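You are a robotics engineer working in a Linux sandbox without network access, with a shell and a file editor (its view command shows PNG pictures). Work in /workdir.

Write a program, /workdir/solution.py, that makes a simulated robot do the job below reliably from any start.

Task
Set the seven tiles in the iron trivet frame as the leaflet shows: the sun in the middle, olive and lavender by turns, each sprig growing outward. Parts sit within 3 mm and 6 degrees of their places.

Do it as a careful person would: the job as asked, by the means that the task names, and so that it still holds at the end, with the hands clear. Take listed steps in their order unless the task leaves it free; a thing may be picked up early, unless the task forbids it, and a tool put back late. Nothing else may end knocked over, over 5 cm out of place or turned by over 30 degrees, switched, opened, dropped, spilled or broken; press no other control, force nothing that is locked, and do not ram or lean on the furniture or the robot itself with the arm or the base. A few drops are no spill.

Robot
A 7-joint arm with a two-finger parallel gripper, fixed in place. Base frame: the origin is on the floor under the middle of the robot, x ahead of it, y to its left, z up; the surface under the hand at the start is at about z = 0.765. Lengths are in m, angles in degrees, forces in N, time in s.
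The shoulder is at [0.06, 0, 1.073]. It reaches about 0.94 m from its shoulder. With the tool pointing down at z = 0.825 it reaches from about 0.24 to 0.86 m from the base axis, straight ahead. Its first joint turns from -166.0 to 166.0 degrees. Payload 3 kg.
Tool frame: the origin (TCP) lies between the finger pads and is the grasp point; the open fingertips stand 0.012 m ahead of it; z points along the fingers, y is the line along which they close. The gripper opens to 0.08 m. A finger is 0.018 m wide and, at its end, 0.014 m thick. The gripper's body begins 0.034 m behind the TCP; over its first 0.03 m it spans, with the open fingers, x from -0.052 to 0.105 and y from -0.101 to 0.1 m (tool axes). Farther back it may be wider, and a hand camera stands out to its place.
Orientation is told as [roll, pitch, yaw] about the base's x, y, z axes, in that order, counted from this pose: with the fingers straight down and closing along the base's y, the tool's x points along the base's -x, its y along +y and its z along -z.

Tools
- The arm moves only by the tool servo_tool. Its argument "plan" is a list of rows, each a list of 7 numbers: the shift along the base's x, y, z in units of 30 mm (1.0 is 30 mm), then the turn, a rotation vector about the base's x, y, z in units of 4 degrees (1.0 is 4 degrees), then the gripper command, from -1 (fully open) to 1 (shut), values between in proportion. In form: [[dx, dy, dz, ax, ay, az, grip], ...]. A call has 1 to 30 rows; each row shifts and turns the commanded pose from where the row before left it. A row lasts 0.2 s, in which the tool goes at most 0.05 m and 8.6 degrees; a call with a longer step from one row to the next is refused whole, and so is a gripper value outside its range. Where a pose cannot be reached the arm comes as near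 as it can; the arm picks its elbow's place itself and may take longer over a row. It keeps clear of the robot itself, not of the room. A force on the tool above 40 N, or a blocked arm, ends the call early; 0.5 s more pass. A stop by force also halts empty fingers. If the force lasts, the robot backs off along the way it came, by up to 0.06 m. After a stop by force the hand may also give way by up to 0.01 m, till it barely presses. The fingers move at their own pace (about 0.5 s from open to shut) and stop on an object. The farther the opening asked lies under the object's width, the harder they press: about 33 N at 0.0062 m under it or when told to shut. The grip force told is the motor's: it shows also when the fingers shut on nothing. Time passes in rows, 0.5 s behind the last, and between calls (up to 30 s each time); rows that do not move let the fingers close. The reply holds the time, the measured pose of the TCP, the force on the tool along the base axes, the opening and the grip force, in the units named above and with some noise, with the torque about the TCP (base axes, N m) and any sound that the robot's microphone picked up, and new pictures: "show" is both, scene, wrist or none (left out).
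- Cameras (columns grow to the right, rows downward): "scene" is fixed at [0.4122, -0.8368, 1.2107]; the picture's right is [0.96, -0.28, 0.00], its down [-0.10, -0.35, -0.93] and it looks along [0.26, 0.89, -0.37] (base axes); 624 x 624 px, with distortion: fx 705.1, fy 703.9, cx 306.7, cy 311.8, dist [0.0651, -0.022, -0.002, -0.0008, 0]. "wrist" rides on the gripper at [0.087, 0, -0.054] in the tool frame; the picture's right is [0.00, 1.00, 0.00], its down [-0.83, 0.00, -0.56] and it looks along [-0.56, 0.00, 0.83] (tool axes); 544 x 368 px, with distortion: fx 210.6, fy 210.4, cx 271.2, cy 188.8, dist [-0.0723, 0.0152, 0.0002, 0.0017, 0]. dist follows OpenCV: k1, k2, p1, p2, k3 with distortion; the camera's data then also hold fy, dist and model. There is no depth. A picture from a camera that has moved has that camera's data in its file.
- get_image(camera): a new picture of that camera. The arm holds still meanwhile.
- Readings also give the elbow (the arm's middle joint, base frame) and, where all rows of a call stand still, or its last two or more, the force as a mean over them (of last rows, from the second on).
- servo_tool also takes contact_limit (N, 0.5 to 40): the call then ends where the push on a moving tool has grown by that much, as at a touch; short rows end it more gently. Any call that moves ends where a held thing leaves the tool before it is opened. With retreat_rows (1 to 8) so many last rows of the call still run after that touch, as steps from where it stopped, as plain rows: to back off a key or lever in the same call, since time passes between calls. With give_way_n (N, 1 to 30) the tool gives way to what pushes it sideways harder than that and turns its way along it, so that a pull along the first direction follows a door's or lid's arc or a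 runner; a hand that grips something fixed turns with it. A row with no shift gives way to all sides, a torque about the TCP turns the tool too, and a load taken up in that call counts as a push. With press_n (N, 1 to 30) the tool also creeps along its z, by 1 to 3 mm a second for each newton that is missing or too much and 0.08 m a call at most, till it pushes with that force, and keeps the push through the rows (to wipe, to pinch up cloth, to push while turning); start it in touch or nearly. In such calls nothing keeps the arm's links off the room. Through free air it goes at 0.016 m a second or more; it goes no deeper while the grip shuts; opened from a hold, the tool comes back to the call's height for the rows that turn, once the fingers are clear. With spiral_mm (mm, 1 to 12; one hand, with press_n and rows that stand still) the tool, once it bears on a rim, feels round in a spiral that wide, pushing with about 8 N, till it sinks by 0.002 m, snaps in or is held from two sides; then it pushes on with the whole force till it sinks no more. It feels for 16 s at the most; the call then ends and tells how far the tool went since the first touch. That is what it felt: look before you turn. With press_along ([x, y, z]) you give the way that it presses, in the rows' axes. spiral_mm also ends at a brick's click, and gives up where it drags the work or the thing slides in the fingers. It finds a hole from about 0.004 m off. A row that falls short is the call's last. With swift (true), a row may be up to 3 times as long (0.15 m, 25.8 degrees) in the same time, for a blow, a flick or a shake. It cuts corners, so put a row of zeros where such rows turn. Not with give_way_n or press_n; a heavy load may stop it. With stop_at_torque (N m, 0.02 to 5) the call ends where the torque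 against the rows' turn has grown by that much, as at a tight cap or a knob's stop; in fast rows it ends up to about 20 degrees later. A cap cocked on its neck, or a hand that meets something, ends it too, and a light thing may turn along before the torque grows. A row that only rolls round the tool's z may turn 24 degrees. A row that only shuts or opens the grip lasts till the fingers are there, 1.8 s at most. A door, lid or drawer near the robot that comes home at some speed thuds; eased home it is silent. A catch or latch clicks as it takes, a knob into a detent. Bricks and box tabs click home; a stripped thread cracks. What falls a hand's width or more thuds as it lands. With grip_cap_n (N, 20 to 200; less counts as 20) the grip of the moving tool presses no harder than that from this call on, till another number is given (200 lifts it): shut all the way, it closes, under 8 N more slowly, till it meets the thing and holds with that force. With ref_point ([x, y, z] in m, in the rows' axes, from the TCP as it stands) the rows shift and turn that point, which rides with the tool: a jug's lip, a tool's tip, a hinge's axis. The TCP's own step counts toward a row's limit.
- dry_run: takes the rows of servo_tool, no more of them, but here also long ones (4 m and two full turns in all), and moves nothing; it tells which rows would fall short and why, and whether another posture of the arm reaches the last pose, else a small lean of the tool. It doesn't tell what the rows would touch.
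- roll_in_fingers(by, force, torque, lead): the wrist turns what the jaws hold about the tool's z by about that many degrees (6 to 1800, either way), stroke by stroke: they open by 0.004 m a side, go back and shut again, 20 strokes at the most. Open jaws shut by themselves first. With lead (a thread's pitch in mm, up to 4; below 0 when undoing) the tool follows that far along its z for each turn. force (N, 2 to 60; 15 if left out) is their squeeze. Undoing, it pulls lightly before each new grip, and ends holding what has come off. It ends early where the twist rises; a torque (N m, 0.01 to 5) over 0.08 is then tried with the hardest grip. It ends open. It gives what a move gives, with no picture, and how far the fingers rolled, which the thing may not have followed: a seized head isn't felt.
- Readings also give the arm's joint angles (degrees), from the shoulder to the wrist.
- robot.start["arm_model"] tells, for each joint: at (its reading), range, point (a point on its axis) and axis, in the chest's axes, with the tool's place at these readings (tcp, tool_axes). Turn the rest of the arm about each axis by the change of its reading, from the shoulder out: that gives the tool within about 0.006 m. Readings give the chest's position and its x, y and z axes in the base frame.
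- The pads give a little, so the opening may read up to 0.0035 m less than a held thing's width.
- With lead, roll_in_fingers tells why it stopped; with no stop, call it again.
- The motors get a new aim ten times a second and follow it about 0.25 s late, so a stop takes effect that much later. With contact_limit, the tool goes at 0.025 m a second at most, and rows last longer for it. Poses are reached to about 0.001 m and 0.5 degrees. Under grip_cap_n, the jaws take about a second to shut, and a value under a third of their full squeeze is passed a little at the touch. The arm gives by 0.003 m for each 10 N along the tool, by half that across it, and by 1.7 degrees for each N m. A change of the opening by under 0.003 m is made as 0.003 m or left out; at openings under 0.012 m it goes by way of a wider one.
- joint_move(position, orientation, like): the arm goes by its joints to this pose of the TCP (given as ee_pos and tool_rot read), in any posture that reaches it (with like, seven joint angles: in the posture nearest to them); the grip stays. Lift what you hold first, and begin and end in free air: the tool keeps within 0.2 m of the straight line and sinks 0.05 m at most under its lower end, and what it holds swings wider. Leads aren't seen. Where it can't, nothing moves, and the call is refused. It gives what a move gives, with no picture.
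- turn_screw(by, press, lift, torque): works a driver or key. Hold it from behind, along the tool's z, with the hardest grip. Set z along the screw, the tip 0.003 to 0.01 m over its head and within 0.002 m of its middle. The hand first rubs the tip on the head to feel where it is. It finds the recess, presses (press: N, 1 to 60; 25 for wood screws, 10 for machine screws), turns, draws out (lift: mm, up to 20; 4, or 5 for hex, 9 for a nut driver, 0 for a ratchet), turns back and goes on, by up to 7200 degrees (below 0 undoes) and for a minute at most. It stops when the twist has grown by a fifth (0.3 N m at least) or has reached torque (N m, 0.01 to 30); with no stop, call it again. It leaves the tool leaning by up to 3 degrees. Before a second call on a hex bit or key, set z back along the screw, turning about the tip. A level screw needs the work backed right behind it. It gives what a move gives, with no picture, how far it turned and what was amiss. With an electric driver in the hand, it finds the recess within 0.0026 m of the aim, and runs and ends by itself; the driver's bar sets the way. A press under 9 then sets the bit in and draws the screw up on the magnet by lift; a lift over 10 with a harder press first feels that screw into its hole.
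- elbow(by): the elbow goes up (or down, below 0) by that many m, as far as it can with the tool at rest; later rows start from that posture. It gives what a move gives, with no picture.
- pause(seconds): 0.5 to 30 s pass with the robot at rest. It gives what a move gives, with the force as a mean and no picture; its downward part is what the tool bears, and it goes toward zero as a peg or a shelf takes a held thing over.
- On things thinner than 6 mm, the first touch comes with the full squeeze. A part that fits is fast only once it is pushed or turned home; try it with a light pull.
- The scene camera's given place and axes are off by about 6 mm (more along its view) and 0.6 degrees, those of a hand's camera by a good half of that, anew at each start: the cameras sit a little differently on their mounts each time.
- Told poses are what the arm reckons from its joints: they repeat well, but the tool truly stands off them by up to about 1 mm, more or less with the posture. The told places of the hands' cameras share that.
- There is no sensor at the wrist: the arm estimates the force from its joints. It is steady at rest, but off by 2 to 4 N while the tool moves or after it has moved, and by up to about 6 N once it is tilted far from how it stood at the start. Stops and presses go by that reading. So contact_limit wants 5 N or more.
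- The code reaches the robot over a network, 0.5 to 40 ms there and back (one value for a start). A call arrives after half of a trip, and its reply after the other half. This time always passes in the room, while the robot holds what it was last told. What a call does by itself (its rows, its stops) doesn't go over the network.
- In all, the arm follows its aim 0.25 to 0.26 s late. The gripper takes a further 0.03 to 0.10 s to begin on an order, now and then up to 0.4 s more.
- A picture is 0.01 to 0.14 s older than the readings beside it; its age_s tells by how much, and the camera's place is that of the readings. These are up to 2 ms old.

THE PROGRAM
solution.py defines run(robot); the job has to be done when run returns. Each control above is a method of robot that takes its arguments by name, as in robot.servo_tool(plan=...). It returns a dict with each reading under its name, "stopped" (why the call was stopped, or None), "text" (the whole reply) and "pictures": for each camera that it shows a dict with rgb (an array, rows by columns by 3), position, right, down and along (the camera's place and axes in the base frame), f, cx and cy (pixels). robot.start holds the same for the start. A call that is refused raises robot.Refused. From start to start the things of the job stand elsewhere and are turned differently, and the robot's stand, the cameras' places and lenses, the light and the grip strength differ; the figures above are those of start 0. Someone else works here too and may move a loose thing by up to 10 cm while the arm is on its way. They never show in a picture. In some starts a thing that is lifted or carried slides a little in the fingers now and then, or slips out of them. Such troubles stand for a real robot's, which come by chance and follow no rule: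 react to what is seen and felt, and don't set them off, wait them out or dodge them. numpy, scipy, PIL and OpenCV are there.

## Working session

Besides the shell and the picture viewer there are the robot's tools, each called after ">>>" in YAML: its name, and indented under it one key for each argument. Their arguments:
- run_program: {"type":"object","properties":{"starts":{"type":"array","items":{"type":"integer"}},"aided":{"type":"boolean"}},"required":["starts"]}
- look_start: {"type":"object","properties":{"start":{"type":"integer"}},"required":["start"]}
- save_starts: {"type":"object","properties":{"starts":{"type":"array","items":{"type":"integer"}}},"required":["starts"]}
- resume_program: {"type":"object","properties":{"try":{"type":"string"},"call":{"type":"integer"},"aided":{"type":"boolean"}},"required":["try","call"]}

Start 0 reads:
time: 0.0
ee_pos: [0.3607, -0.3249, 1.1136]
tool_rot: [0.1, -0.2, -0.1]
ft_force: [0.0, 0.0, 0.0]
moment: [0.0, 0.0, 0.0]
finger_gap: 0.0801
gripper_force: 0.1
joint angles: [4.1, -29.3, -44.9, 132.7, -21.4, 70.2, -29.3]
elbow: [-0.039, -0.065, 1.3769]
chest position: [-0.0, -0.0, 1.073]
chest axes: [[1.0, 0.0, 0.0], [0.0, 1.0, 0.0], [0.0, 0.0, 1.0]]
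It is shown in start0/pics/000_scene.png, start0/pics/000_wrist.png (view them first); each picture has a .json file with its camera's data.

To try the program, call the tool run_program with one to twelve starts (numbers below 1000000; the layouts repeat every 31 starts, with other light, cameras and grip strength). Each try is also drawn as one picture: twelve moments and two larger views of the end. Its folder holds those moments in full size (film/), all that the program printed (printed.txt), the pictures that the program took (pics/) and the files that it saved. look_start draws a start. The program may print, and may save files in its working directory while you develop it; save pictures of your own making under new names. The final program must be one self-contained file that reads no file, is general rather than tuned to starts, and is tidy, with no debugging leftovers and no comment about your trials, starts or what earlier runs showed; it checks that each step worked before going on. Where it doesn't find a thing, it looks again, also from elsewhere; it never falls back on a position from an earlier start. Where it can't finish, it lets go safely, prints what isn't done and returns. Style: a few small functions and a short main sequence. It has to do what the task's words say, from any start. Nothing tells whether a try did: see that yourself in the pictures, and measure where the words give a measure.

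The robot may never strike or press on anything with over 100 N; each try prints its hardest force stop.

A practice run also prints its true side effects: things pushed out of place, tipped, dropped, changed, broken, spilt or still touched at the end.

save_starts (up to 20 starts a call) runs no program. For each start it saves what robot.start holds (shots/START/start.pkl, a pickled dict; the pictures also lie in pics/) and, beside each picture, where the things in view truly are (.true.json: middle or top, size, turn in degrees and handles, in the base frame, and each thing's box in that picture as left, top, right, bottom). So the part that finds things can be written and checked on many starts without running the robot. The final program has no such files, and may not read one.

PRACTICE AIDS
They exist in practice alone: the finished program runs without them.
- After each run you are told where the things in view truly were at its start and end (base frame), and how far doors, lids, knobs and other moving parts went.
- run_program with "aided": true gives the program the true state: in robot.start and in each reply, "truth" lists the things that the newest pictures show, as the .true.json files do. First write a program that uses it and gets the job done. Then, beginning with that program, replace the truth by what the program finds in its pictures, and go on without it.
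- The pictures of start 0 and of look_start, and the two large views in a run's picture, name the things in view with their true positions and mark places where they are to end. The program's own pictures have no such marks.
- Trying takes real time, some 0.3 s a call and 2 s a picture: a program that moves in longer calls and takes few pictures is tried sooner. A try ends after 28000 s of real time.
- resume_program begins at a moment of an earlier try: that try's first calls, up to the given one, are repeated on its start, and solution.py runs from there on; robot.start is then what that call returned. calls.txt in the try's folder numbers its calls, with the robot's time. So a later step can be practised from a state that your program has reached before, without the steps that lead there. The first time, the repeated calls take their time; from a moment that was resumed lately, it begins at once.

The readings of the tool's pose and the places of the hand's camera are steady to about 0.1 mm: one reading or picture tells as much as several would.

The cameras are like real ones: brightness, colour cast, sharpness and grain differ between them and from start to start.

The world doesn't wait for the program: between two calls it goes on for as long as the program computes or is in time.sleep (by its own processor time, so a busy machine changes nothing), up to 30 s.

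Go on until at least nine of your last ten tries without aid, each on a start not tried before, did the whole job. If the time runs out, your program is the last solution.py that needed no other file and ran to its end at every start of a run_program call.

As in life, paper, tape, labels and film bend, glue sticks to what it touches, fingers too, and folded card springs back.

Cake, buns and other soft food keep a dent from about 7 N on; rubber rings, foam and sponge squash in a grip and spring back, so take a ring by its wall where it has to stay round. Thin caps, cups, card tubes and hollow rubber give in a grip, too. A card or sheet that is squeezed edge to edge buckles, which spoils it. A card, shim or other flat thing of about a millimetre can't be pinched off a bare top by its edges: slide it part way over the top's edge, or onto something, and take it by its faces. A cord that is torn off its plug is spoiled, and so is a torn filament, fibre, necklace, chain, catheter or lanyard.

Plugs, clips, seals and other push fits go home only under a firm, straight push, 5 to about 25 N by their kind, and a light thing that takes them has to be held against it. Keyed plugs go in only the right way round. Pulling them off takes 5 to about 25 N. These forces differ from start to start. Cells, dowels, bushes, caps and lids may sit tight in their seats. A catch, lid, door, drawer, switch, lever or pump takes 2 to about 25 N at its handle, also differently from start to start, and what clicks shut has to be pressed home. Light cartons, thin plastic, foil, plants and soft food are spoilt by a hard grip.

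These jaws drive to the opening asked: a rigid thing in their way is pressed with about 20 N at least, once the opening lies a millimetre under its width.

```bash
cd /workdir; ls -laR . | head -50; cat start0/pics/*.json; nproc; python3 -c "import cv2, numpy, scipy, sys; print(cv2.__version__, numpy.__version__, scipy.__version__, sys.version)"
```

```text
.:
total 16
drwxr-xr-x  4 agent agent 4096 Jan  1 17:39 .
drwxr-xr-x 22 root  root  4096 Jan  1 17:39 ..
drwxr-xr-x  2 agent agent 4096 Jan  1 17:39 pics
drwxr-xr-x  3 agent agent 4096 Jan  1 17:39 start0

./pics:
total 8
drwxr-xr-x 2 agent agent 4096 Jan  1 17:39 .
drwxr-xr-x 4 agent agent 4096 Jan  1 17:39 ..

./start0:
total 12
drwxr-xr-x 3 agent agent 4096 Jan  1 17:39 .
drwxr-xr-x 4 agent agent 4096 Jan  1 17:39 ..
drwxr-xr-x 2 agent agent 4096 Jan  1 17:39 pics

./start0/pics:
total 928
drwxr-xr-x 2 agent agent   4096 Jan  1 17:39 .
drwxr-xr-x 3 agent agent   4096 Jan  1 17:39 ..
-rw-r--r-- 1 agent agent    277 Jan  1  1970 000_scene.json
-rw-r--r-- 1 agent agent 655611 Jan  1  1970 000_scene.png
-rw-r--r-- 1 agent agent    274 Jan  1  1970 000_wrist.json
-rw-r--r-- 1 agent agent 271667 Jan  1  1970 000_wrist.png
{"position": [0.4122, -0.8368, 1.2107], "right": [0.9608, -0.2774, 0.0], "down": [-0.1021, -0.3535, -0.9298], "along": [0.2579, 0.8934, -0.3679], "f": 705.1, "cx": 306.7, "cy": 311.8, "fy": 703.9, "dist": [0.0651, -0.022, -0.002, -0.0008, 0], "model": "radial", "age_s": 0.046}{"position": [0.2746, -0.3245, 1.1674], "right": [0.0024, 1.0, 0.0001], "down": [0.8251, -0.002, 0.5649], "along": [0.5649, -0.0013, -0.8251], "f": 210.6, "cx": 271.2, "cy": 188.8, "fy": 210.4, "dist": [-0.0723, 0.0152, 0.0002, 0.0017, 0], "model": "radial", "age_s": 0.034}2
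4.12.0 2.3.5 1.16.1 3.13.15 (main, Aug  5 2026, 12:25:43) [GCC 15.3.0]
```

View /workdir/start0/pics/000_scene.png

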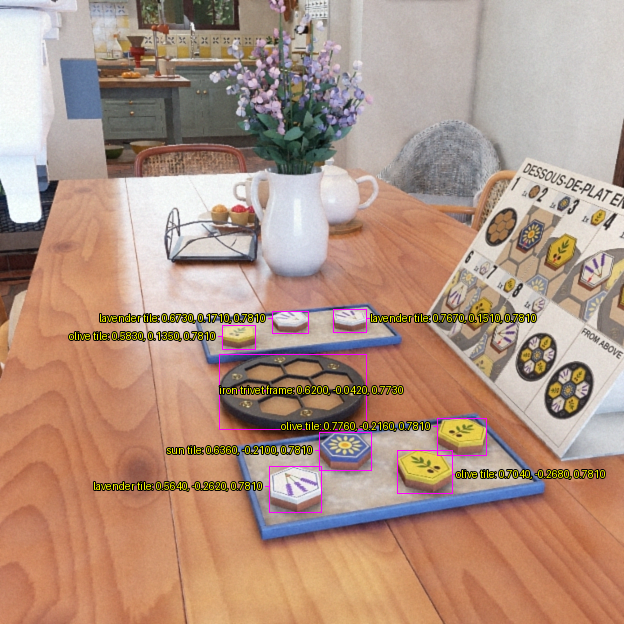

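View /workdir/start0/pics/000_wrist.png

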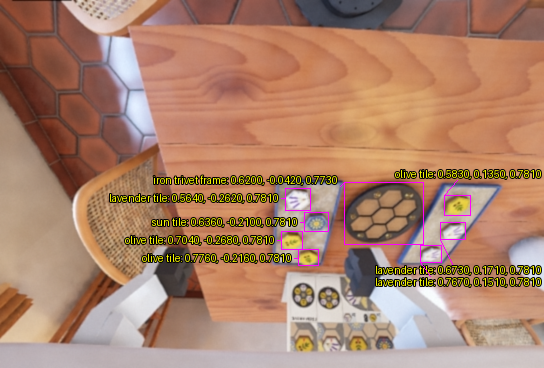

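>>> save_starts:
  starts: [0,1,2,3,4,5,6,7,8,9,10,11,12,13,14,15,16,17,18,19]

```text
shots/0: start.pkl, pics/000_scene.true.json, pics/000_wrist.true.json
shots/1: start.pkl, pics/000_scene.true.json, pics/000_wrist.true.json
shots/2: start.pkl, pics/000_scene.true.json, pics/000_wrist.true.json
shots/3: start.pkl, pics/000_scene.true.json, pics/000_wrist.true.json
shots/4: start.pkl, pics/000_scene.true.json, pics/000_wrist.true.json
shots/5: start.pkl, pics/000_scene.true.json, pics/000_wrist.true.json
shots/6: start.pkl, pics/000_scene.true.json, pics/000_wrist.true.json
shots/7: start.pkl, pics/000_scene.true.json, pics/000_wrist.true.json
shots/8: start.pkl, pics/000_scene.true.json, pics/000_wrist.true.json
shots/9: start.pkl, pics/000_scene.true.json, pics/000_wrist.true.json
shots/10: start.pkl, pics/000_scene.true.json, pics/000_wrist.true.json
shots/11: start.pkl, pics/000_scene.true.json, pics/000_wrist.true.json
shots/12: start.pkl, pics/000_scene.true.json, pics/000_wrist.true.json
shots/13: start.pkl, pics/000_scene.true.json, pics/000_wrist.true.json
shots/14: start.pkl, pics/000_scene.true.json, pics/000_wrist.true.json
shots/15: start.pkl, pics/000_scene.true.json, pics/000_wrist.true.json
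shots/16: start.pkl, pics/000_scene.true.json, pics/000_wrist.true.json
shots/17: start.pkl, pics/000_scene.true.json, pics/000_wrist.true.json
shots/18: start.pkl, pics/000_scene.true.json, pics/000_wrist.true.json
shots/19: start.pkl, pics/000_scene.true.json, pics/000_wrist.true.json
```

>>> look_start:
  start: 1

```text
time: 0.0
ee_pos: [0.1334, 0.4088, 1.0811]
tool_rot: [0.0, 0.0, 0.1]
ft_force: [0.0, 0.0, 0.0]
moment: [0.0, 0.0, 0.0]
finger_gap: 0.0799
gripper_force: 0.0
joint angles: [78.3, -23.5, 1.4, 141.5, 0.6, 62.1, 79.2]
elbow: [0.0479, -0.049, 1.3962]
chest position: [0.0001, -0.0, 1.0729]
chest axes: [[1.0, 0.0002, 0.0], [-0.0002, 1.0, 0.0], [0.0, 0.0, 1.0]]
pictures: runs/002_start1/pics/000_scene.png, runs/002_start1/pics/000_wrist.png
```

>>> save_starts:
  starts: [20,21,22,23,24,25,26,27,28,29,30]

```text
shots/20: start.pkl, pics/000_scene.true.json, pics/000_wrist.true.json
shots/21: start.pkl, pics/000_scene.true.json, pics/000_wrist.true.json
shots/22: start.pkl, pics/000_scene.true.json, pics/000_wrist.true.json
shots/23: start.pkl, pics/000_scene.true.json, pics/000_wrist.true.json
shots/24: start.pkl, pics/000_scene.true.json, pics/000_wrist.true.json
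shots/25: start.pkl, pics/000_scene.true.json, pics/000_wrist.true.json
shots/26: start.pkl, pics/000_scene.true.json, pics/000_wrist.true.json
shots/27: start.pkl, pics/000_scene.true.json, pics/000_wrist.true.json
shots/28: start.pkl, pics/000_scene.true.json, pics/000_wrist.true.json
shots/29: start.pkl, pics/000_scene.true.json, pics/000_wrist.true.json
shots/30: start.pkl, pics/000_scene.true.json, pics/000_wrist.true.json
```

```bash
cd /workdir; ls -R shots/0 runs; cat shots/0/pics/000_scene.true.json; echo; python3 -c "
import pickle
s=pickle.load(open('shots/0/start.pkl','rb'))
for k,v in s.items():
    if k=='pictures':
        for c,p in v.items():
            print(c,{a:(b if a!='rgb' else b.shape) for a,b in p.items()})
    else: print(k,repr(v))
"
```

```text
runs:
002_start1

runs/002_start1:
pics

runs/002_start1/pics:
000_scene.json
000_scene.png
000_wrist.json
000_wrist.png

shots/0:
pics
start.pkl

shots/0/pics:
000_scene.json
000_scene.png
000_scene.true.json
000_wrist.json
000_wrist.png
000_wrist.true.json
{"time_s": 0.0, "things": [{"name": "iron trivet frame", "centre": [0.62, -0.042, 0.773], "size": [0.192, 0.192, 0.017], "yaw": -91.0, "tilt": 0, "foot_top_z": [0.765, 0.782], "box": [219, 354, 366, 429]}, {"name": "sun tile", "centre": [0.636, -0.21, 0.781], "size": [0.058, 0.05, 0.016], "yaw": -81.0, "tilt": 0, "foot_top_z": [0.773, 0.789], "box": [319, 432, 371, 470]}, {"name": "olive tile", "centre": [0.583, 0.135, 0.781], "size": [0.058, 0.05, 0.016], "yaw": -41.0, "tilt": 0, "foot_top_z": [0.773, 0.789], "box": [222, 325, 255, 349]}, {"name": "lavender tile", "centre": [0.564, -0.262, 0.781], "size": [0.058, 0.05, 0.016], "yaw": -161.0, "tilt": 0, "foot_top_z": [0.773, 0.789], "box": [269, 466, 321, 512]}, {"name": "olive tile", "centre": [0.704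, -0.268, 0.781], "size": [0.058, 0.05, 0.016], "yaw": 24.0, "tilt": 0, "foot_top_z": [0.773, 0.789], "box": [397, 450, 452, 493]}, {"name": "lavender tile", "centre": [0.673, 0.171, 0.781], "size": [0.058, 0.05, 0.016], "yaw": 35.0, "tilt": 0, "foot_top_z": [0.773, 0.789], "box": [272, 311, 308, 333]}, {"name": "olive tile", "centre": [0.776, -0.216, 0.781], "size": [0.058, 0.05, 0.016], "yaw": -66.0, "tilt": 0, "foot_top_z": [0.773, 0.789], "box": [437, 418, 486, 455]}, {"name": "lavender tile", "centre": [0.767, 0.151, 0.781], "size": [0.058, 0.05, 0.016], "yaw": 18.0, "tilt": 0, "foot_top_z": [0.773, 0.789], "box": [333, 309, 366, 332]}]}
stopped None
text 'time: 0.0\nee_pos: [0.3607, -0.3249, 1.1136]\ntool_rot: [0.1, -0.2, -0.1]\nft_force: [0.0, 0.0, 0.0]\nmoment: [0.0, 0.0, 0.0]\nfinger_gap: 0.0801\ngripper_force: 0.1\njoint angles: [4.1, -29.3, -44.9, 132.7, -21.4, 70.2, -29.3]\nelbow: [-0.039, -0.065, 1.3769]\nchest position: [-0.0, -0.0, 1.073]\nchest axes: [[1.0, 0.0, 0.0], [0.0, 1.0, 0.0], [0.0, 0.0, 1.0]]'
time 0.0
ee_pos [0.3607, -0.3249, 1.1136]
tool_rot [0.1, -0.2, -0.1]
ft_force [0.0, 0.0, 0.0]
moment [0.0, 0.0, 0.0]
finger_gap 0.0801
gripper_force 0.1
joint angles [4.1, -29.3, -44.9, 132.7, -21.4, 70.2, -29.3]
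elbow [-0.039, -0.065, 1.3769]
chest position [-0.0, -0.0, 1.073]
chest axes [[1.0, 0.0, 0.0], [0.0, 1.0, 0.0], [0.0, 0.0, 1.0]]
scene {'position': array([ 0.4122, -0.8368,  1.2107]), 'right': array([ 0.9608, -0.2774,  0.    ]), 'down': array([-0.1021, -0.3535, -0.9298]), 'along': array([ 0.2579,  0.8934, -0.3679]), 'f': 705.1, 'cx': 306.7, 'cy': 311.8, 'fy': 703.9, 'dist': array([ 0.0651, -0.022 , -0.002 , -0.0008,  0.    ]), 'model': 'radial', 'age_s': 0.046, 'rgb': (624, 624, 3)}
wrist {'position': array([ 0.2746, -0.3245,  1.1674]), 'right': array([2.4e-03, 1.0e+00, 1.0e-04]), 'down': array([ 0.8251, -0.002 ,  0.5649]), 'along': array([ 0.5649, -0.0013, -0.8251]), 'f': 210.6, 'cx': 271.2, 'cy': 188.8, 'fy': 210.4, 'dist': array([-0.0723,  0.0152,  0.0002,  0.0017,  0.    ]), 'model': 'radial', 'age_s': 0.034, 'rgb': (368, 544, 3)}
arm_model {'at': [4.05, -29.33, -44.89, 132.69, -21.39, 70.24, -29.32], 'range': [[-164.0, 164.0], [-99.0, 99.0], [-164.0, 164.0], [6.0, 174.0], [-164.0, 164.0], [-33.0, 179.0], [-209.0, 119.0]], 'point': [[0.06, 0.0, 0.0], [0.06, 0.0, 0.0], [-0.0944, -0.0109, 0.2755], [-0.0395, -0.0654, 0.3041], [0.2833, -0.2818, 0.2474], [0.2833, -0.2818, 0.2474], [0.3603, -0.325, 0.1406]], 'axis': [[0.0, 0.0, 1.0], [-0.0707, 0.9975, 0.0], [-0.4886, -0.0346, 0.8718], [0.5637, 0.7502, 0.3457], [0.8208, -0.4619, -0.3359], [0.4912, 0.8711, 0.0023], [0.003, 0.0009, -1.0]], 'slides': [False, False, False, False, False, False, False], 'tcp': [0.3606, -0.3249, 0.0406], 'tool_axes': [[-1.0, 0.0018, -0.003], [0.0018, 1.0, 0.001], [0.003, 0.0009, -1.0]]}
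```

View /workdir/runs/002_start1/pics/000_scene.png

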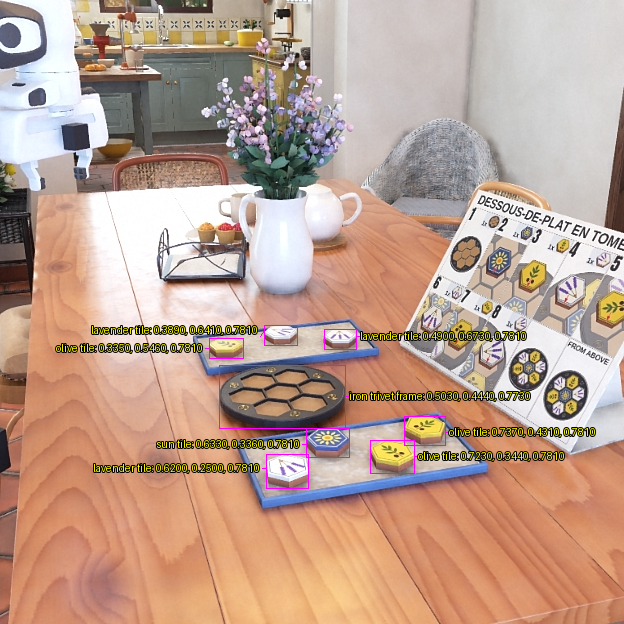

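```bash
cd /workdir; python3 -c "
import pickle,json,numpy as np
for i in range(31):
    s=pickle.load(open(f'shots/{i}/start.pkl','rb'))
    t=json.load(open(f'shots/{i}/pics/000_scene.true.json'))['things']
    w=json.load(open(f'shots/{i}/pics/000_wrist.true.json'))['things']
    print(i,s['ee_pos'],s['tool_rot'],s['pictures']['scene']['position'],len(t),len(w), s['chest position'])
    print('   ',' '.join('%s(%.3f,%.3f,%.3f,%d)'%(x['name'][:3],*x['centre'],x['yaw']) for x in t))
print(set((x['name'],tuple(x['size'])) for i in range(31) for x in json.load(open(f'shots/{i}/pics/000_scene.true.json'))['things']))
"
python3 -c "
import cv2,numpy as np
ims=[cv2.imread(f'/workdir/shots/{i}/pics/000_scene.png') for i in range(31)]
print(set(i.shape for i in ims))
ims=[cv2.resize(i,(400,400),interpolation=cv2.INTER_AREA) for i in ims]+[np.zeros((400,400,3),np.uint8)]
for k in range(2):
    cv2.imwrite(f'/workdir/pics/m{k}.jpg',np.vstack([np.hstack(ims[k*16+r*4:k*16+r*4+4]) for r in range(4)]))
im=cv2.imread('/workdir/shots/1/pics/000_scene.png')
cv2.imwrite('/workdir/pics/leaf.png',cv2.resize(im[170:470,390:624],None,fx=4,fy=4,interpolation=cv2.INTER_CUBIC))
"
```

```text
0 [0.3607, -0.3249, 1.1136] [0.1, -0.2, -0.1] [ 0.4122 -0.8368  1.2107] 8 8 [-0.0, -0.0, 1.073]
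    iro(0.620,-0.042,0.773,-91) sun(0.636,-0.210,0.781,-81) oli(0.583,0.135,0.781,-41) lav(0.564,-0.262,0.781,-161) oli(0.704,-0.268,0.781,24) lav(0.673,0.171,0.781,35) oli(0.776,-0.216,0.781,-66) lav(0.767,0.151,0.781,18)
1 [0.1334, 0.4088, 1.0811] [0.0, 0.0, 0.1] [ 1.0566 -0.5437  1.3368] 8 8 [0.0001, -0.0, 1.0729]
    iro(0.503,0.444,0.773,-46) sun(0.633,0.336,0.781,-36) oli(0.335,0.546,0.781,88) lav(0.620,0.250,0.781,-116) oli(0.723,0.344,0.781,69) lav(0.389,0.641,0.781,-86) oli(0.737,0.431,0.781,-21) lav(0.490,0.673,0.781,-151)
2 [0.3901, 0.2323, 1.0739] [0.0, -0.1, 0.0] [ 0.2393 -0.7102  1.2139] 9 9 [0.0003, -0.0, 1.0728]
    iro(0.620,-0.042,0.773,-91) sun(0.636,-0.211,0.781,-81) oli(0.583,0.135,0.781,-41) lav(0.564,-0.262,0.781,-161) oli(0.704,-0.268,0.781,24) lav(0.679,0.178,0.781,-131) oli(0.775,-0.217,0.781,-66) lav(0.764,0.140,0.781,76) pai(0.678,0.153,0.771,-91)
3 [0.4477, 0.3085, 1.0195] [0.0, 0.0, -0.1] [ 0.0802 -0.3821  1.2448] 9 9 [-0.0, -0.0001, 1.073]
    iro(0.620,0.108,0.773,-91) sun(0.636,-0.061,0.781,-81) oli(0.615,0.313,0.781,63) lav(0.564,-0.112,0.781,-161) oli(0.704,-0.118,0.781,24) lav(0.714,0.347,0.781,172) oli(0.785,-0.078,0.781,-103) lav(0.798,0.294,0.781,163) pai(0.704,0.318,0.771,-92)
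4 [0.3496, 0.4371, 1.0571] [0.0, 0.0, 0.0] [ 0.707  -0.2842  1.1905] 10 10 [0.0002, 0.0, 1.0731]
    iro(0.503,0.444,0.773,-46) sun(0.633,0.336,0.781,-36) oli(0.352,0.543,0.781,4) lav(0.620,0.249,0.781,-116) oli(0.723,0.344,0.781,69) lav(0.389,0.641,0.781,-86) oli(0.737,0.431,0.781,-21) lav(0.490,0.673,0.781,-151) pai(0.407,0.623,0.771,-46) pai(0.678,0.340,0.771,-46)
5 [0.4195, 0.3097, 1.0631] [0.0, 0.0, 0.0] [ 0.1519 -0.6188  1.0671] 10 10 [0.0001, 0.0, 1.073]
    iro(0.615,0.005,0.773,-93) sun(0.636,-0.161,0.781,-81) oli(0.583,0.185,0.781,-41) lav(0.564,-0.212,0.781,-161) oli(0.704,-0.218,0.781,24) lav(0.679,0.228,0.781,-131) oli(0.775,-0.167,0.781,-66) lav(0.773,0.179,0.781,164) pai(0.678,0.203,0.771,-91) flo(0.769,0.525,1.019,180)
6 [0.3525, -0.3328, 1.0422] [0.1, 0.0, 0.0] [0.1142 0.6926 1.0826] 8 8 [-0.0, 0.0001, 1.0728]
    iro(0.620,0.058,0.773,-91) sun(0.620,-0.104,0.781,-80) oli(0.583,0.235,0.781,-41) lav(0.550,-0.156,0.781,-160) oli(0.690,-0.160,0.781,25) lav(0.679,0.278,0.781,-131) oli(0.760,-0.107,0.781,-65) lav(0.773,0.229,0.781,164)
7 [0.4687, 0.1234, 1.0279] [0.0, 0.2, -0.1] [ 0.533  -0.6832  1.23  ] 10 10 [-0.0, -0.0001, 1.0729]
    iro(0.620,0.058,0.773,-91) sun(0.630,-0.108,0.781,-81) oli(0.583,0.235,0.781,-41) lav(0.560,-0.161,0.781,-161) oli(0.699,-0.165,0.781,24) lav(0.679,0.278,0.781,-131) oli(0.770,-0.113,0.781,-66) lav(0.773,0.229,0.781,164) pai(0.678,0.253,0.771,-91) pai(0.665,-0.137,0.771,-91)
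8 [0.2296, 0.3833, 1.0232] [0.1, -0.1, 0.1] [ 0.5008 -0.2718  1.1451] 9 9 [0.0001, -0.0001, 1.0731]
    iro(0.433,0.515,0.773,-46) sun(0.563,0.407,0.781,-36) oli(0.259,0.616,0.781,-34) lav(0.549,0.320,0.781,-116) oli(0.652,0.415,0.781,69) lav(0.318,0.712,0.781,-86) oli(0.666,0.502,0.781,-21) lav(0.420,0.744,0.781,-151) pai(0.336,0.694,0.771,-46)
9 [0.512, 0.2217, 1.0729] [-0.1, 0.1, -0.1] [-0.0976 -1.231   1.4635] 10 10 [-0.0, -0.0, 1.0732]
    iro(0.625,0.054,0.773,-92) sun(0.636,-0.111,0.781,-81) oli(0.583,0.235,0.781,-41) lav(0.564,-0.162,0.781,-161) oli(0.704,-0.168,0.781,24) lav(0.690,0.291,0.781,100) oli(0.775,-0.117,0.781,-66) lav(0.793,0.261,0.781,-116) pai(0.678,0.253,0.771,-91) flo(0.769,0.575,1.019,180)
10 [0.4844, -0.0286, 1.0712] [0.0, 0.0, 0.1] [-0.2887  0.7721  1.2993] 8 8 [0.0001, 0.0002, 1.0732]
    iro(0.468,0.480,0.773,-46) sun(0.598,0.372,0.781,-36) oli(0.314,0.582,0.781,-158) lav(0.584,0.285,0.781,-116) oli(0.687,0.380,0.781,69) lav(0.351,0.701,0.781,118) oli(0.701,0.466,0.781,-21) lav(0.461,0.729,0.781,-146)
11 [0.3868, 0.1665, 1.0897] [0.0, 0.0, 0.0] [-0.012  -0.9063  1.232 ] 9 9 [-0.0, 0.0, 1.073]
    iro(0.620,0.008,0.773,-91) sun(0.636,-0.160,0.781,-81) oli(0.583,0.185,0.781,-41) lav(0.564,-0.212,0.781,-161) oli(0.704,-0.218,0.781,24) lav(0.679,0.228,0.781,-131) oli(0.776,-0.166,0.781,-66) lav(0.773,0.179,0.781,164) pai(0.678,0.203,0.771,-91)
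12 [0.3996, 0.1817, 1.1051] [0.0, 0.0, 0.0] [ 0.1394 -0.5573  1.2138] 9 9 [0.0001, 0.0001, 1.073]
    iro(0.620,0.058,0.773,-91) sun(0.636,-0.111,0.781,-81) oli(0.585,0.255,0.781,-39) lav(0.564,-0.162,0.781,-161) oli(0.704,-0.168,0.781,24) lav(0.684,0.278,0.781,-116) oli(0.775,-0.117,0.781,-66) lav(0.775,0.257,0.781,166) pai(0.680,0.277,0.771,-89)
13 [0.4483, -0.0673, 1.0174] [0.0, 0.1, 0.0] [0.1143 0.5801 1.1861] 10 10 [-0.0, 0.0001, 1.0731]
    iro(0.620,0.008,0.773,-91) sun(0.636,-0.160,0.781,-81) oli(0.583,0.185,0.781,-41) lav(0.564,-0.212,0.781,-161) oli(0.704,-0.218,0.781,24) lav(0.679,0.228,0.781,-131) oli(0.776,-0.166,0.781,-66) lav(0.773,0.179,0.781,164) pai(0.670,-0.189,0.771,-91) pai(0.678,0.203,0.771,-91)
14 [0.474, 0.0072, 1.04] [0.0, 0.1, -0.2] [ 0.0775 -0.4725  1.1401] 10 10 [-0.0001, -0.0, 1.073]
    iro(0.668,0.060,0.773,-90) sun(0.686,-0.110,0.781,-81) oli(0.633,0.235,0.781,-41) lav(0.614,-0.162,0.781,-161) oli(0.754,-0.168,0.781,24) lav(0.729,0.278,0.781,-131) oli(0.826,-0.116,0.781,-66) lav(0.823,0.229,0.781,164) pai(0.720,-0.139,0.771,-91) pai(0.728,0.253,0.771,-91)
15 [0.4035, 0.3138, 1.0424] [0.0, 0.0, 0.0] [-0.3359  0.5225  1.1057] 10 10 [0.0002, 0.0, 1.073]
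    iro(0.468,0.480,0.773,-46) sun(0.598,0.372,0.781,-36) oli(0.316,0.578,0.781,4) lav(0.584,0.285,0.781,-116) oli(0.687,0.380,0.781,69) lav(0.354,0.676,0.781,-86) oli(0.701,0.466,0.781,-21) lav(0.455,0.708,0.781,-151) pai(0.643,0.376,0.771,-46) pai(0.371,0.658,0.771,-46)
16 [0.3841, -0.0918, 1.0739] [0.1, 0.0, -0.1] [-0.5737 -0.5824  1.4205] 8 8 [-0.0002, -0.0, 1.0732]
    iro(0.479,-0.397,0.773,-136) sun(0.371,-0.527,0.781,-126) oli(0.612,-0.248,0.781,47) lav(0.285,-0.514,0.781,154) oli(0.379,-0.617,0.781,-21) lav(0.700,-0.269,0.781,-174) oli(0.466,-0.631,0.781,-111) lav(0.770,-0.357,0.781,-34)
17 [0.5151, 0.1895, 1.0285] [0.0, 0.0, 0.0] [-0.17    0.8793  1.2855] 9 9 [-0.0002, -0.0001, 1.0731]
    iro(0.468,0.480,0.773,-46) sun(0.598,0.372,0.781,-36) oli(0.316,0.578,0.781,4) lav(0.584,0.285,0.781,-116) oli(0.687,0.380,0.781,69) lav(0.354,0.676,0.781,-86) oli(0.701,0.466,0.781,-21) lav(0.455,0.708,0.781,-151) pai(0.643,0.376,0.771,-46)
18 [0.3695, 0.2048, 1.086] [0.1, -0.1, -0.2] [ 0.4227 -0.7451  1.1247] 9 9 [0.0002, 0.0001, 1.0728]
    iro(0.620,0.008,0.773,-91) sun(0.632,-0.158,0.781,-82) oli(0.581,0.194,0.781,-41) lav(0.561,-0.209,0.781,-162) oli(0.701,-0.216,0.781,23) lav(0.677,0.238,0.781,-131) oli(0.772,-0.166,0.781,-67) lav(0.771,0.190,0.781,164) pai(0.676,0.213,0.771,-91)
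19 [0.4375, -0.1027, 1.0598] [0.0, -0.1, 0.0] [0.1856 0.5404 1.2637] 9 9 [-0.0001, 0.0, 1.0731]
    iro(0.620,-0.042,0.773,-91) sun(0.636,-0.210,0.781,-81) oli(0.583,0.135,0.781,-41) lav(0.564,-0.262,0.781,-161) oli(0.704,-0.268,0.781,24) lav(0.679,0.178,0.781,-131) oli(0.776,-0.216,0.781,-66) lav(0.773,0.129,0.781,164) pai(0.670,-0.239,0.771,-91)
20 [0.4836, -0.0425, 1.0326] [-0.1, -0.1, 0.0] [-0.2807  0.3523  1.2714] 8 8 [-0.0001, 0.0, 1.073]
    iro(0.551,0.418,0.773,-48) sun(0.669,0.301,0.781,-36) oli(0.375,0.503,0.781,-38) lav(0.655,0.214,0.781,-116) oli(0.758,0.309,0.781,69) lav(0.438,0.607,0.781,155) oli(0.772,0.395,0.781,-21) lav(0.526,0.637,0.781,-151)
21 [0.0362, 0.4777, 1.0418] [0.0, 0.0, 0.0] [ 0.539  -0.2529  1.0814] 8 8 [0.0002, 0.0001, 1.0728]
    iro(0.397,0.550,0.773,-46) sun(0.527,0.442,0.781,-36) oli(0.246,0.649,0.781,4) lav(0.514,0.355,0.781,-116) oli(0.589,0.403,0.781,40) lav(0.283,0.747,0.781,-86) oli(0.646,0.513,0.781,-99) lav(0.381,0.795,0.781,-54)
22 [0.3879, -0.0564, 1.1121] [0.0, 0.0, 0.0] [ 0.6558 -0.503   1.1477] 8 8 [0.0001, -0.0001, 1.073]
    iro(0.534,0.404,0.773,-44) sun(0.669,0.301,0.781,-36) oli(0.379,0.519,0.781,8) lav(0.655,0.214,0.781,-116) oli(0.758,0.309,0.781,69) lav(0.408,0.620,0.781,-82) oli(0.772,0.396,0.781,-21) lav(0.506,0.660,0.781,-147)
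23 [0.2807, 0.3819, 1.0111] [0.0, 0.0, 0.0] [ 0.5978 -0.2164  1.2597] 10 10 [0.0001, -0.0, 1.0731]
    iro(0.433,0.515,0.773,-46) sun(0.563,0.407,0.781,-36) oli(0.236,0.682,0.781,-54) lav(0.549,0.320,0.781,-116) oli(0.652,0.415,0.781,69) lav(0.318,0.757,0.781,-97) oli(0.689,0.488,0.781,127) lav(0.412,0.790,0.781,87) pai(0.607,0.411,0.771,-46) pai(0.332,0.736,0.771,-57)
24 [0.1814, 0.3442, 1.1004] [0.0, 0.0, 0.0] [-0.2321  0.8021  1.2276] 8 8 [0.0, -0.0001, 1.0731]
    iro(0.468,0.479,0.773,-46) sun(0.583,0.356,0.781,-36) oli(0.317,0.578,0.781,4) lav(0.570,0.269,0.781,-116) oli(0.672,0.365,0.781,69) lav(0.354,0.676,0.781,-86) oli(0.685,0.452,0.781,-21) lav(0.455,0.708,0.781,-151)
25 [0.3352, -0.3503, 1.0527] [0.0, 0.0, 0.1] [0.3119 0.6923 1.2137] 8 8 [-0.0001, -0.0002, 1.0732]
    iro(0.620,-0.042,0.773,-91) sun(0.636,-0.210,0.781,-81) oli(0.583,0.135,0.781,-41) lav(0.564,-0.262,0.781,-161) oli(0.704,-0.268,0.781,24) lav(0.679,0.178,0.781,-131) oli(0.776,-0.216,0.781,-66) lav(0.773,0.129,0.781,164)
26 [0.4457, -0.1015, 1.103] [0.0, 0.0, 0.0] [0.4035 0.7477 1.1908] 9 9 [-0.0002, 0.0001, 1.073]
    iro(0.620,0.008,0.773,-91) sun(0.636,-0.160,0.781,-81) oli(0.583,0.185,0.781,-41) lav(0.564,-0.212,0.781,-161) oli(0.704,-0.218,0.781,24) lav(0.679,0.228,0.781,-131) oli(0.776,-0.166,0.781,-66) lav(0.761,0.183,0.781,1) pai(0.670,-0.189,0.771,-91)
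27 [0.3394, -0.2296, 1.0851] [0.1, 0.0, -0.2] [ 0.2324 -0.7017  1.1954] 8 8 [0.0, -0.0002, 1.0729]
    iro(0.620,-0.042,0.773,-91) sun(0.636,-0.211,0.781,-81) oli(0.583,0.135,0.781,-41) lav(0.564,-0.262,0.781,-161) oli(0.704,-0.268,0.781,24) lav(0.678,0.168,0.781,-101) oli(0.775,-0.217,0.781,-66) lav(0.773,0.129,0.781,164)
28 [0.3706, 0.3134, 1.1069] [0.0, 0.0, 0.0] [ 0.1517 -0.6593  1.1298] 8 8 [-0.0, -0.0001, 1.073]
    iro(0.620,0.008,0.773,-91) sun(0.636,-0.160,0.781,-81) oli(0.583,0.185,0.781,-41) lav(0.564,-0.212,0.781,-161) oli(0.704,-0.218,0.781,24) lav(0.679,0.228,0.781,-131) oli(0.776,-0.166,0.781,-66) lav(0.773,0.179,0.781,164)
29 [0.3323, -0.3535, 1.1118] [0.0, 0.0, 0.0] [0.1838 0.6588 1.1184] 8 8 [0.0001, -0.0001, 1.0729]
    iro(0.620,-0.092,0.773,-91) sun(0.636,-0.260,0.781,-81) oli(0.580,0.104,0.781,104) lav(0.564,-0.312,0.781,-161) oli(0.704,-0.318,0.781,24) lav(0.688,0.158,0.781,-117) oli(0.776,-0.266,0.781,-66) lav(0.788,0.162,0.781,87)
30 [0.3692, 0.3152, 1.0425] [0.1, -0.1, -0.1] [-0.1485  0.7587  1.2669] 10 10 [0.0001, -0.0001, 1.0728]
    iro(0.546,0.411,0.773,-45) sun(0.669,0.301,0.781,-36) oli(0.381,0.512,0.781,5) lav(0.655,0.214,0.781,-116) oli(0.758,0.309,0.781,69) lav(0.411,0.625,0.781,-160) oli(0.772,0.395,0.781,-21) lav(0.517,0.645,0.781,-150) pai(0.434,0.594,0.771,-45) pai(0.713,0.305,0.771,-46)
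{('lavender tile', (0.058, 0.05, 0.016)), ('flower bunch', (0.321, 0.229, 0.497)), ('sun tile', (0.058, 0.05, 0.016)), ('olive tile', (0.058, 0.05, 0.016)), ('painted tile tray', (0.15, 0.3, 0.013)), ('iron trivet frame', (0.192, 0.192, 0.017))}
{(624, 624, 3)}
```

View /workdir/pics/m0.jpg

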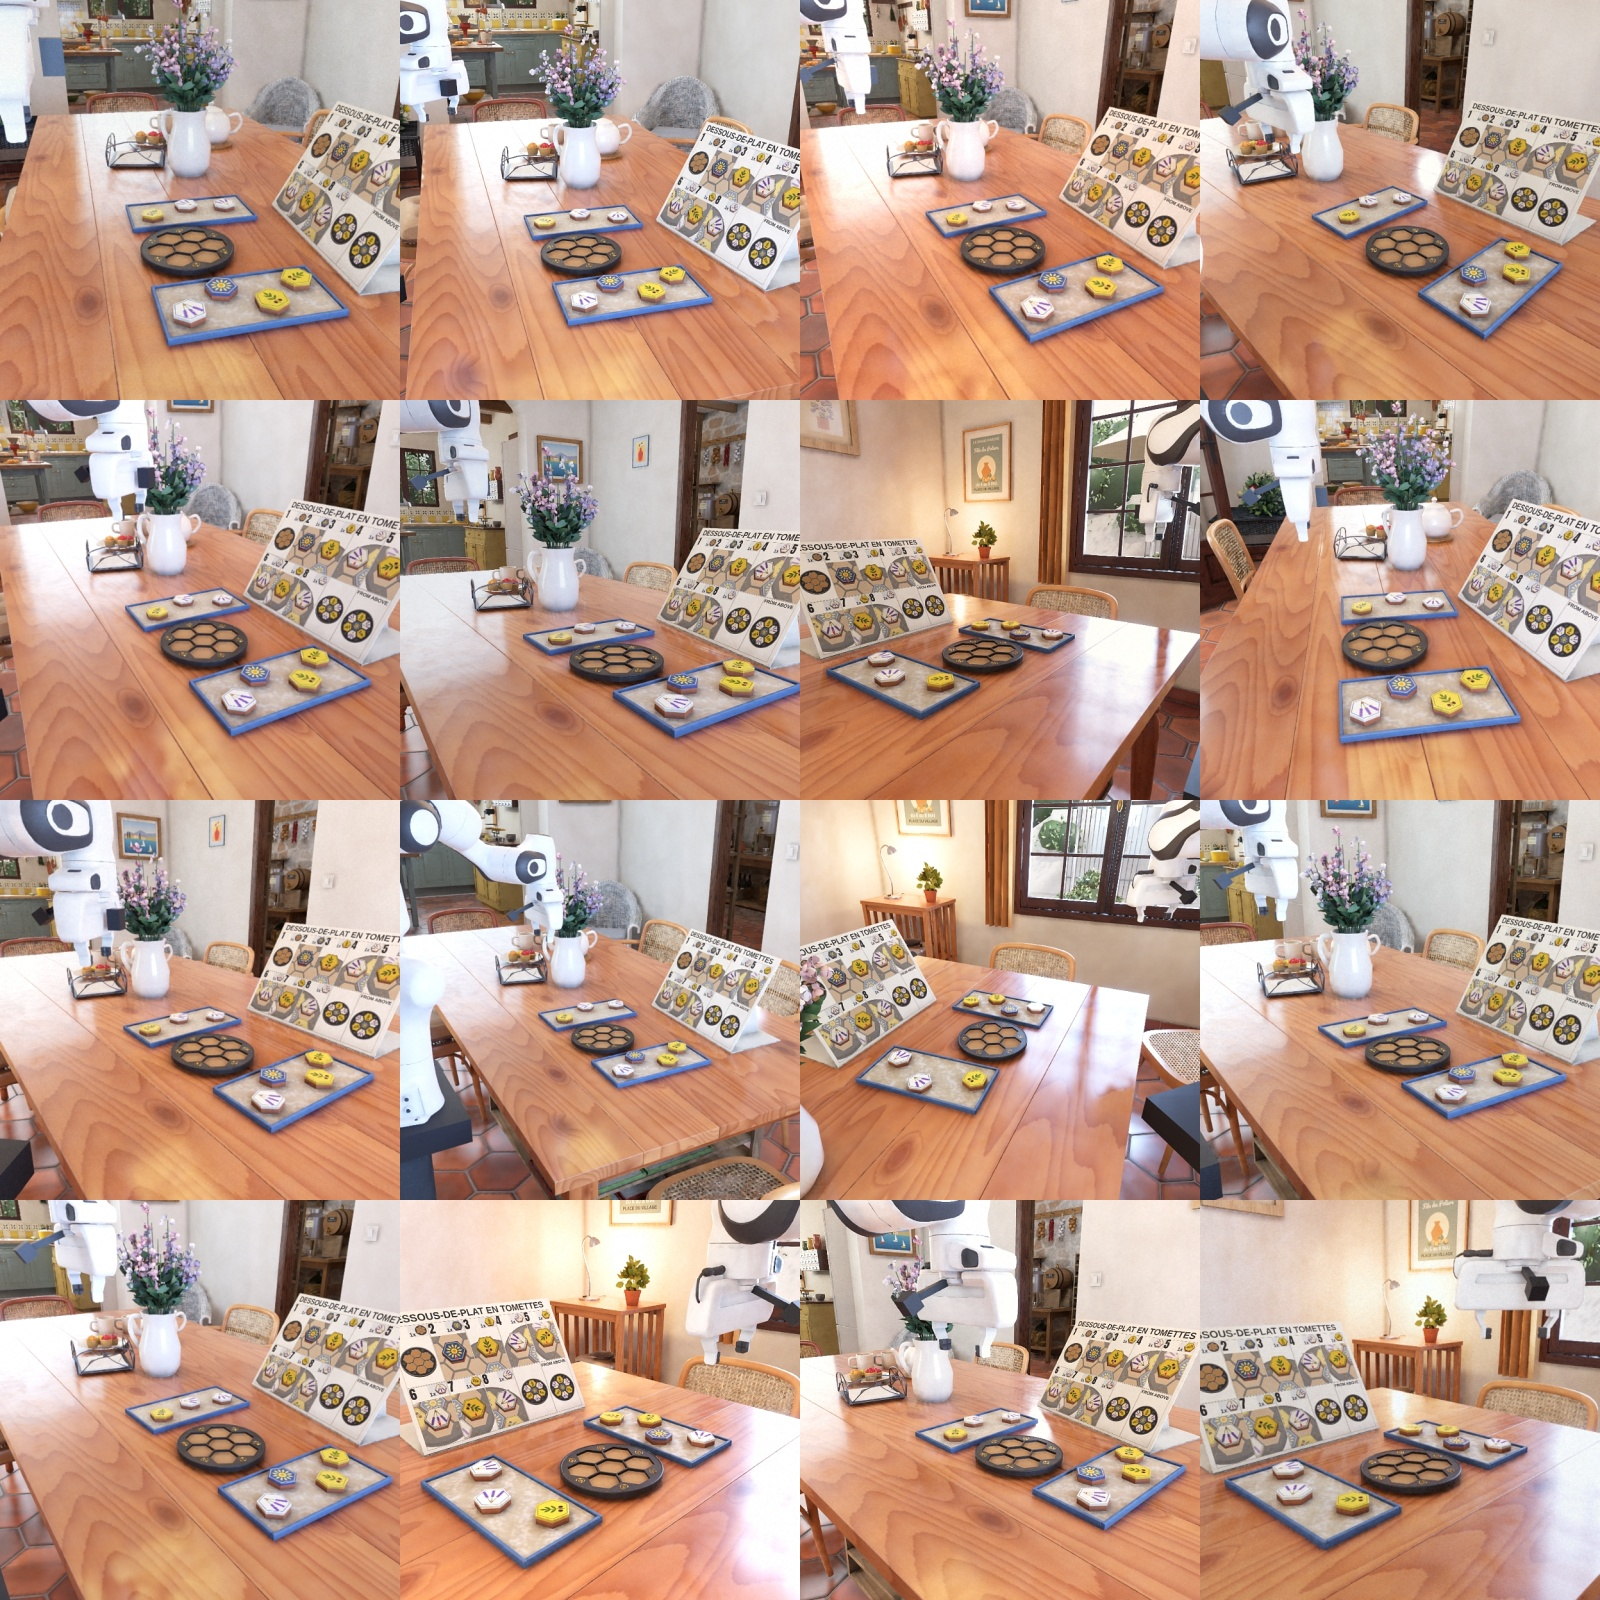

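View /workdir/pics/leaf.png

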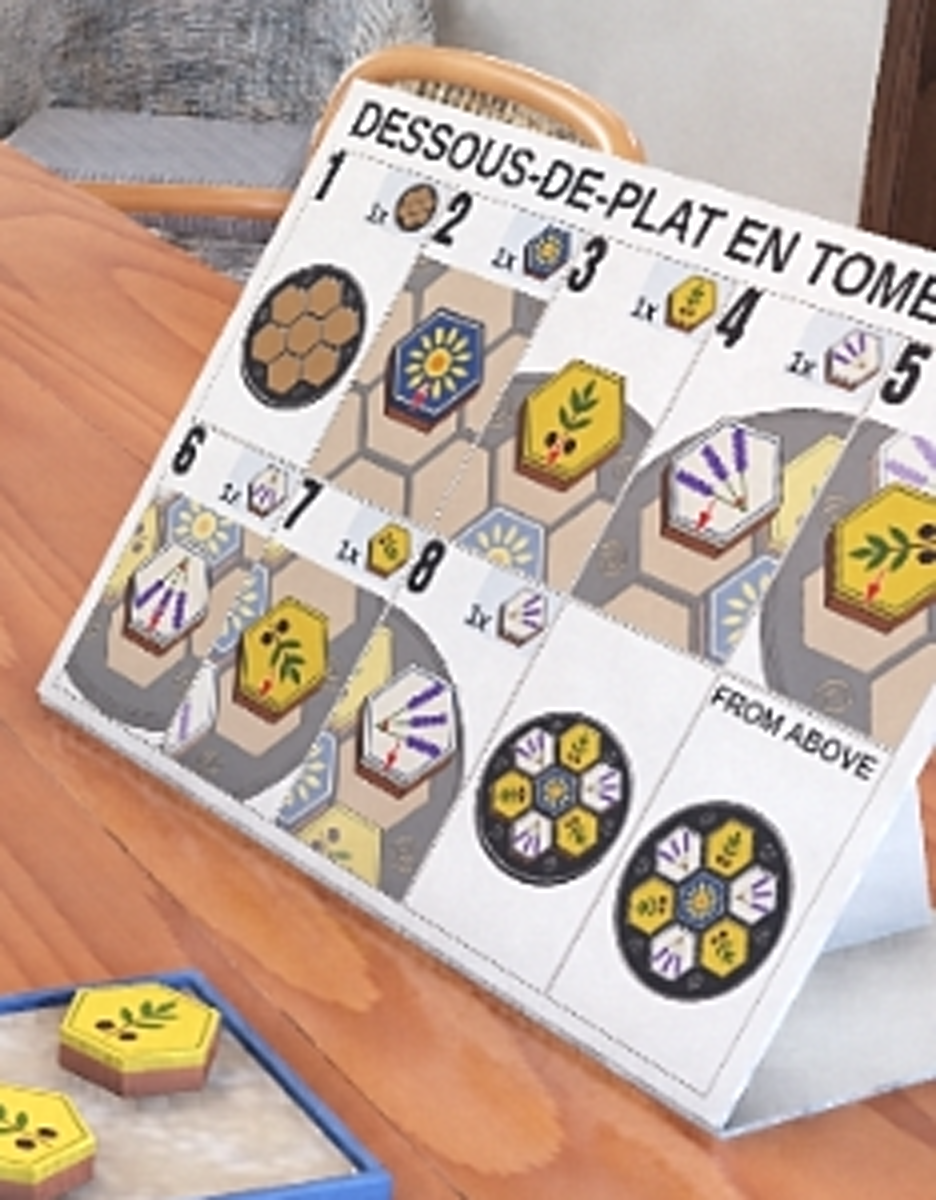

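```bash
cd /workdir; mkdir -p dev; cat > dev/motion.py <<'EOF'
import numpy as np, cv2, pickle
from scipy.spatial.transform import Rotation as Rot
DOWN = np.diag([-1.0, 1.0, -1.0])
def pose_of(r):
    return np.array(r['ee_pos'], float), Rot.from_euler('xyz', r['tool_rot'], degrees=True).as_matrix() @ DOWN
def orient(yaw, lean=0.0):
    return Rot.from_euler('z', yaw, degrees=True).as_matrix() @ Rot.from_euler('y', -lean, degrees=True).as_matrix() @ DOWN
class Arm:
    def __init__(s, robot):
        s.robot = robot; s.last = robot.start; s.grip = -1.0; s.log=[]
    def go(s, p, R=None, step=0.03, turn=7.0, show=None, **kw):
        p0, R0 = pose_of(s.last)
        R = R0 if R is None else R
        d = np.array(p) - p0
        w = Rot.from_matrix(R @ R0.T).as_rotvec(degrees=True)
        n = int(max(1, np.ceil(np.linalg.norm(d) / step), np.ceil(np.linalg.norm(w) / turn)))
        rows = [[*(d / n / 0.03), *(w / n / 4), s.grip]] * n
        rows = [[float(v) for v in r] for r in rows]
        while rows:
            part, rows = rows[:30], rows[30:]
            if show and not rows: kw['show'] = show
            s.last = s.robot.servo_tool(plan=part, **kw)
        p1, R1 = pose_of(s.last)
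        print('go', np.round(p, 4), 'err mm', np.round((p1 - p) * 1000, 1), 'deg', np.round(Rot.from_matrix(R1 @ R.T).as_rotvec(degrees=True), 1), s.last['stopped'], s.last['ft_force'], s.last['finger_gap'], s.last['joint angles'], s.last['time'])
        s.log.append(s.last)
        return s.last
    def jaws(s, gap, **kw):
        s.grip = float(1 - 2 * gap / 0.08)
        s.last = s.robot.servo_tool(plan=[[0,0,0,0,0,0,s.grip]], **kw)
        print('jaws', gap, s.last['finger_gap'], s.last['gripper_force'], s.last['ft_force'], s.last['ee_pos'], s.last['time'])
        s.log.append(s.last)
        return s.last
EOF
cat dev/motion.py > solution.py; cat >> solution.py <<'EOF'
def run(robot):
    a = Arm(robot)
    T = robot.start['truth']
    print(T)
    fr = [t for t in T if 'frame' in t['name']][0]
    sun = [t for t in T if 'sun' in t['name']][0]
    f = np.array(fr['centre']); s = np.array(sun['centre'])
    a.go([f[0]-0.1, f[1], 1.05], orient(0), show='both')
    print(a.last['text'])
    a.go([f[0], f[1], 1.0], orient(0,-20), show='both')
    a.go([f[0], f[1], 0.9], orient(0), show='wrist')
    a.go([f[0], f[1], 0.85], orient(0), show='wrist')
    a.go([f[0], f[1], 0.82], orient(0), show='wrist')
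    a.go([f[0], f[1], 0.85], orient(60), show='wrist')
    a.go([f[0], f[1], 0.85], orient(-60), show='wrist')
    a.go([f[0]+0.06, f[1], 0.86], orient(0,-30), show='both')
    a.go([f[0], f[1], 0.86], orient(0))
    for t in T:
        if 'tile' in t['name'] and 'tray' not in t['name'] and t['centre'][1] < f[1]:
            c = t['centre']
            a.go([c[0]-0.02, c[1], 0.84], orient(0), show='wrist')
    yaw = (sun['yaw'] + 30) % 60 - 30
    a.go([s[0], s[1], 0.84], orient(yaw), show='wrist')
    a.go([s[0], s[1], 0.789+0.012-0.006], orient(yaw), step=0.01, show='both')
    a.jaws(0.0, show='both')
    a.go([s[0], s[1], 0.84], orient(yaw), show='wrist')
    pickle.dump(a.log, open('log.pkl','wb'))
    a.go([f[0], f[1], 0.83], orient(fr['yaw']+90+30), show='both')
    a.go([f[0], f[1], 0.808], orient(fr['yaw']+90+30), show='both')
    a.go([f[0], f[1], 0.785], orient(fr['yaw']+90+30), step=0.002, contact_limit=6, show='both')
    print(a.last['text'], a.last['truth'])
    a.jaws(0.06, show='both')
    a.go([f[0], f[1], 0.86], orient(fr['yaw']+90+30), show='both')
    pickle.dump(a.log, open('log.pkl','wb'))
EOF
python3 -c "
import cv2,numpy as np
im=cv2.imread('/workdir/shots/13/pics/000_scene.png')
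cv2.imwrite('/workdir/pics/leaf.png',cv2.resize(im[130:410,0:310],None,fx=4,fy=4,interpolation=cv2.INTER_CUBIC))
"
```

```text
(no output)
```

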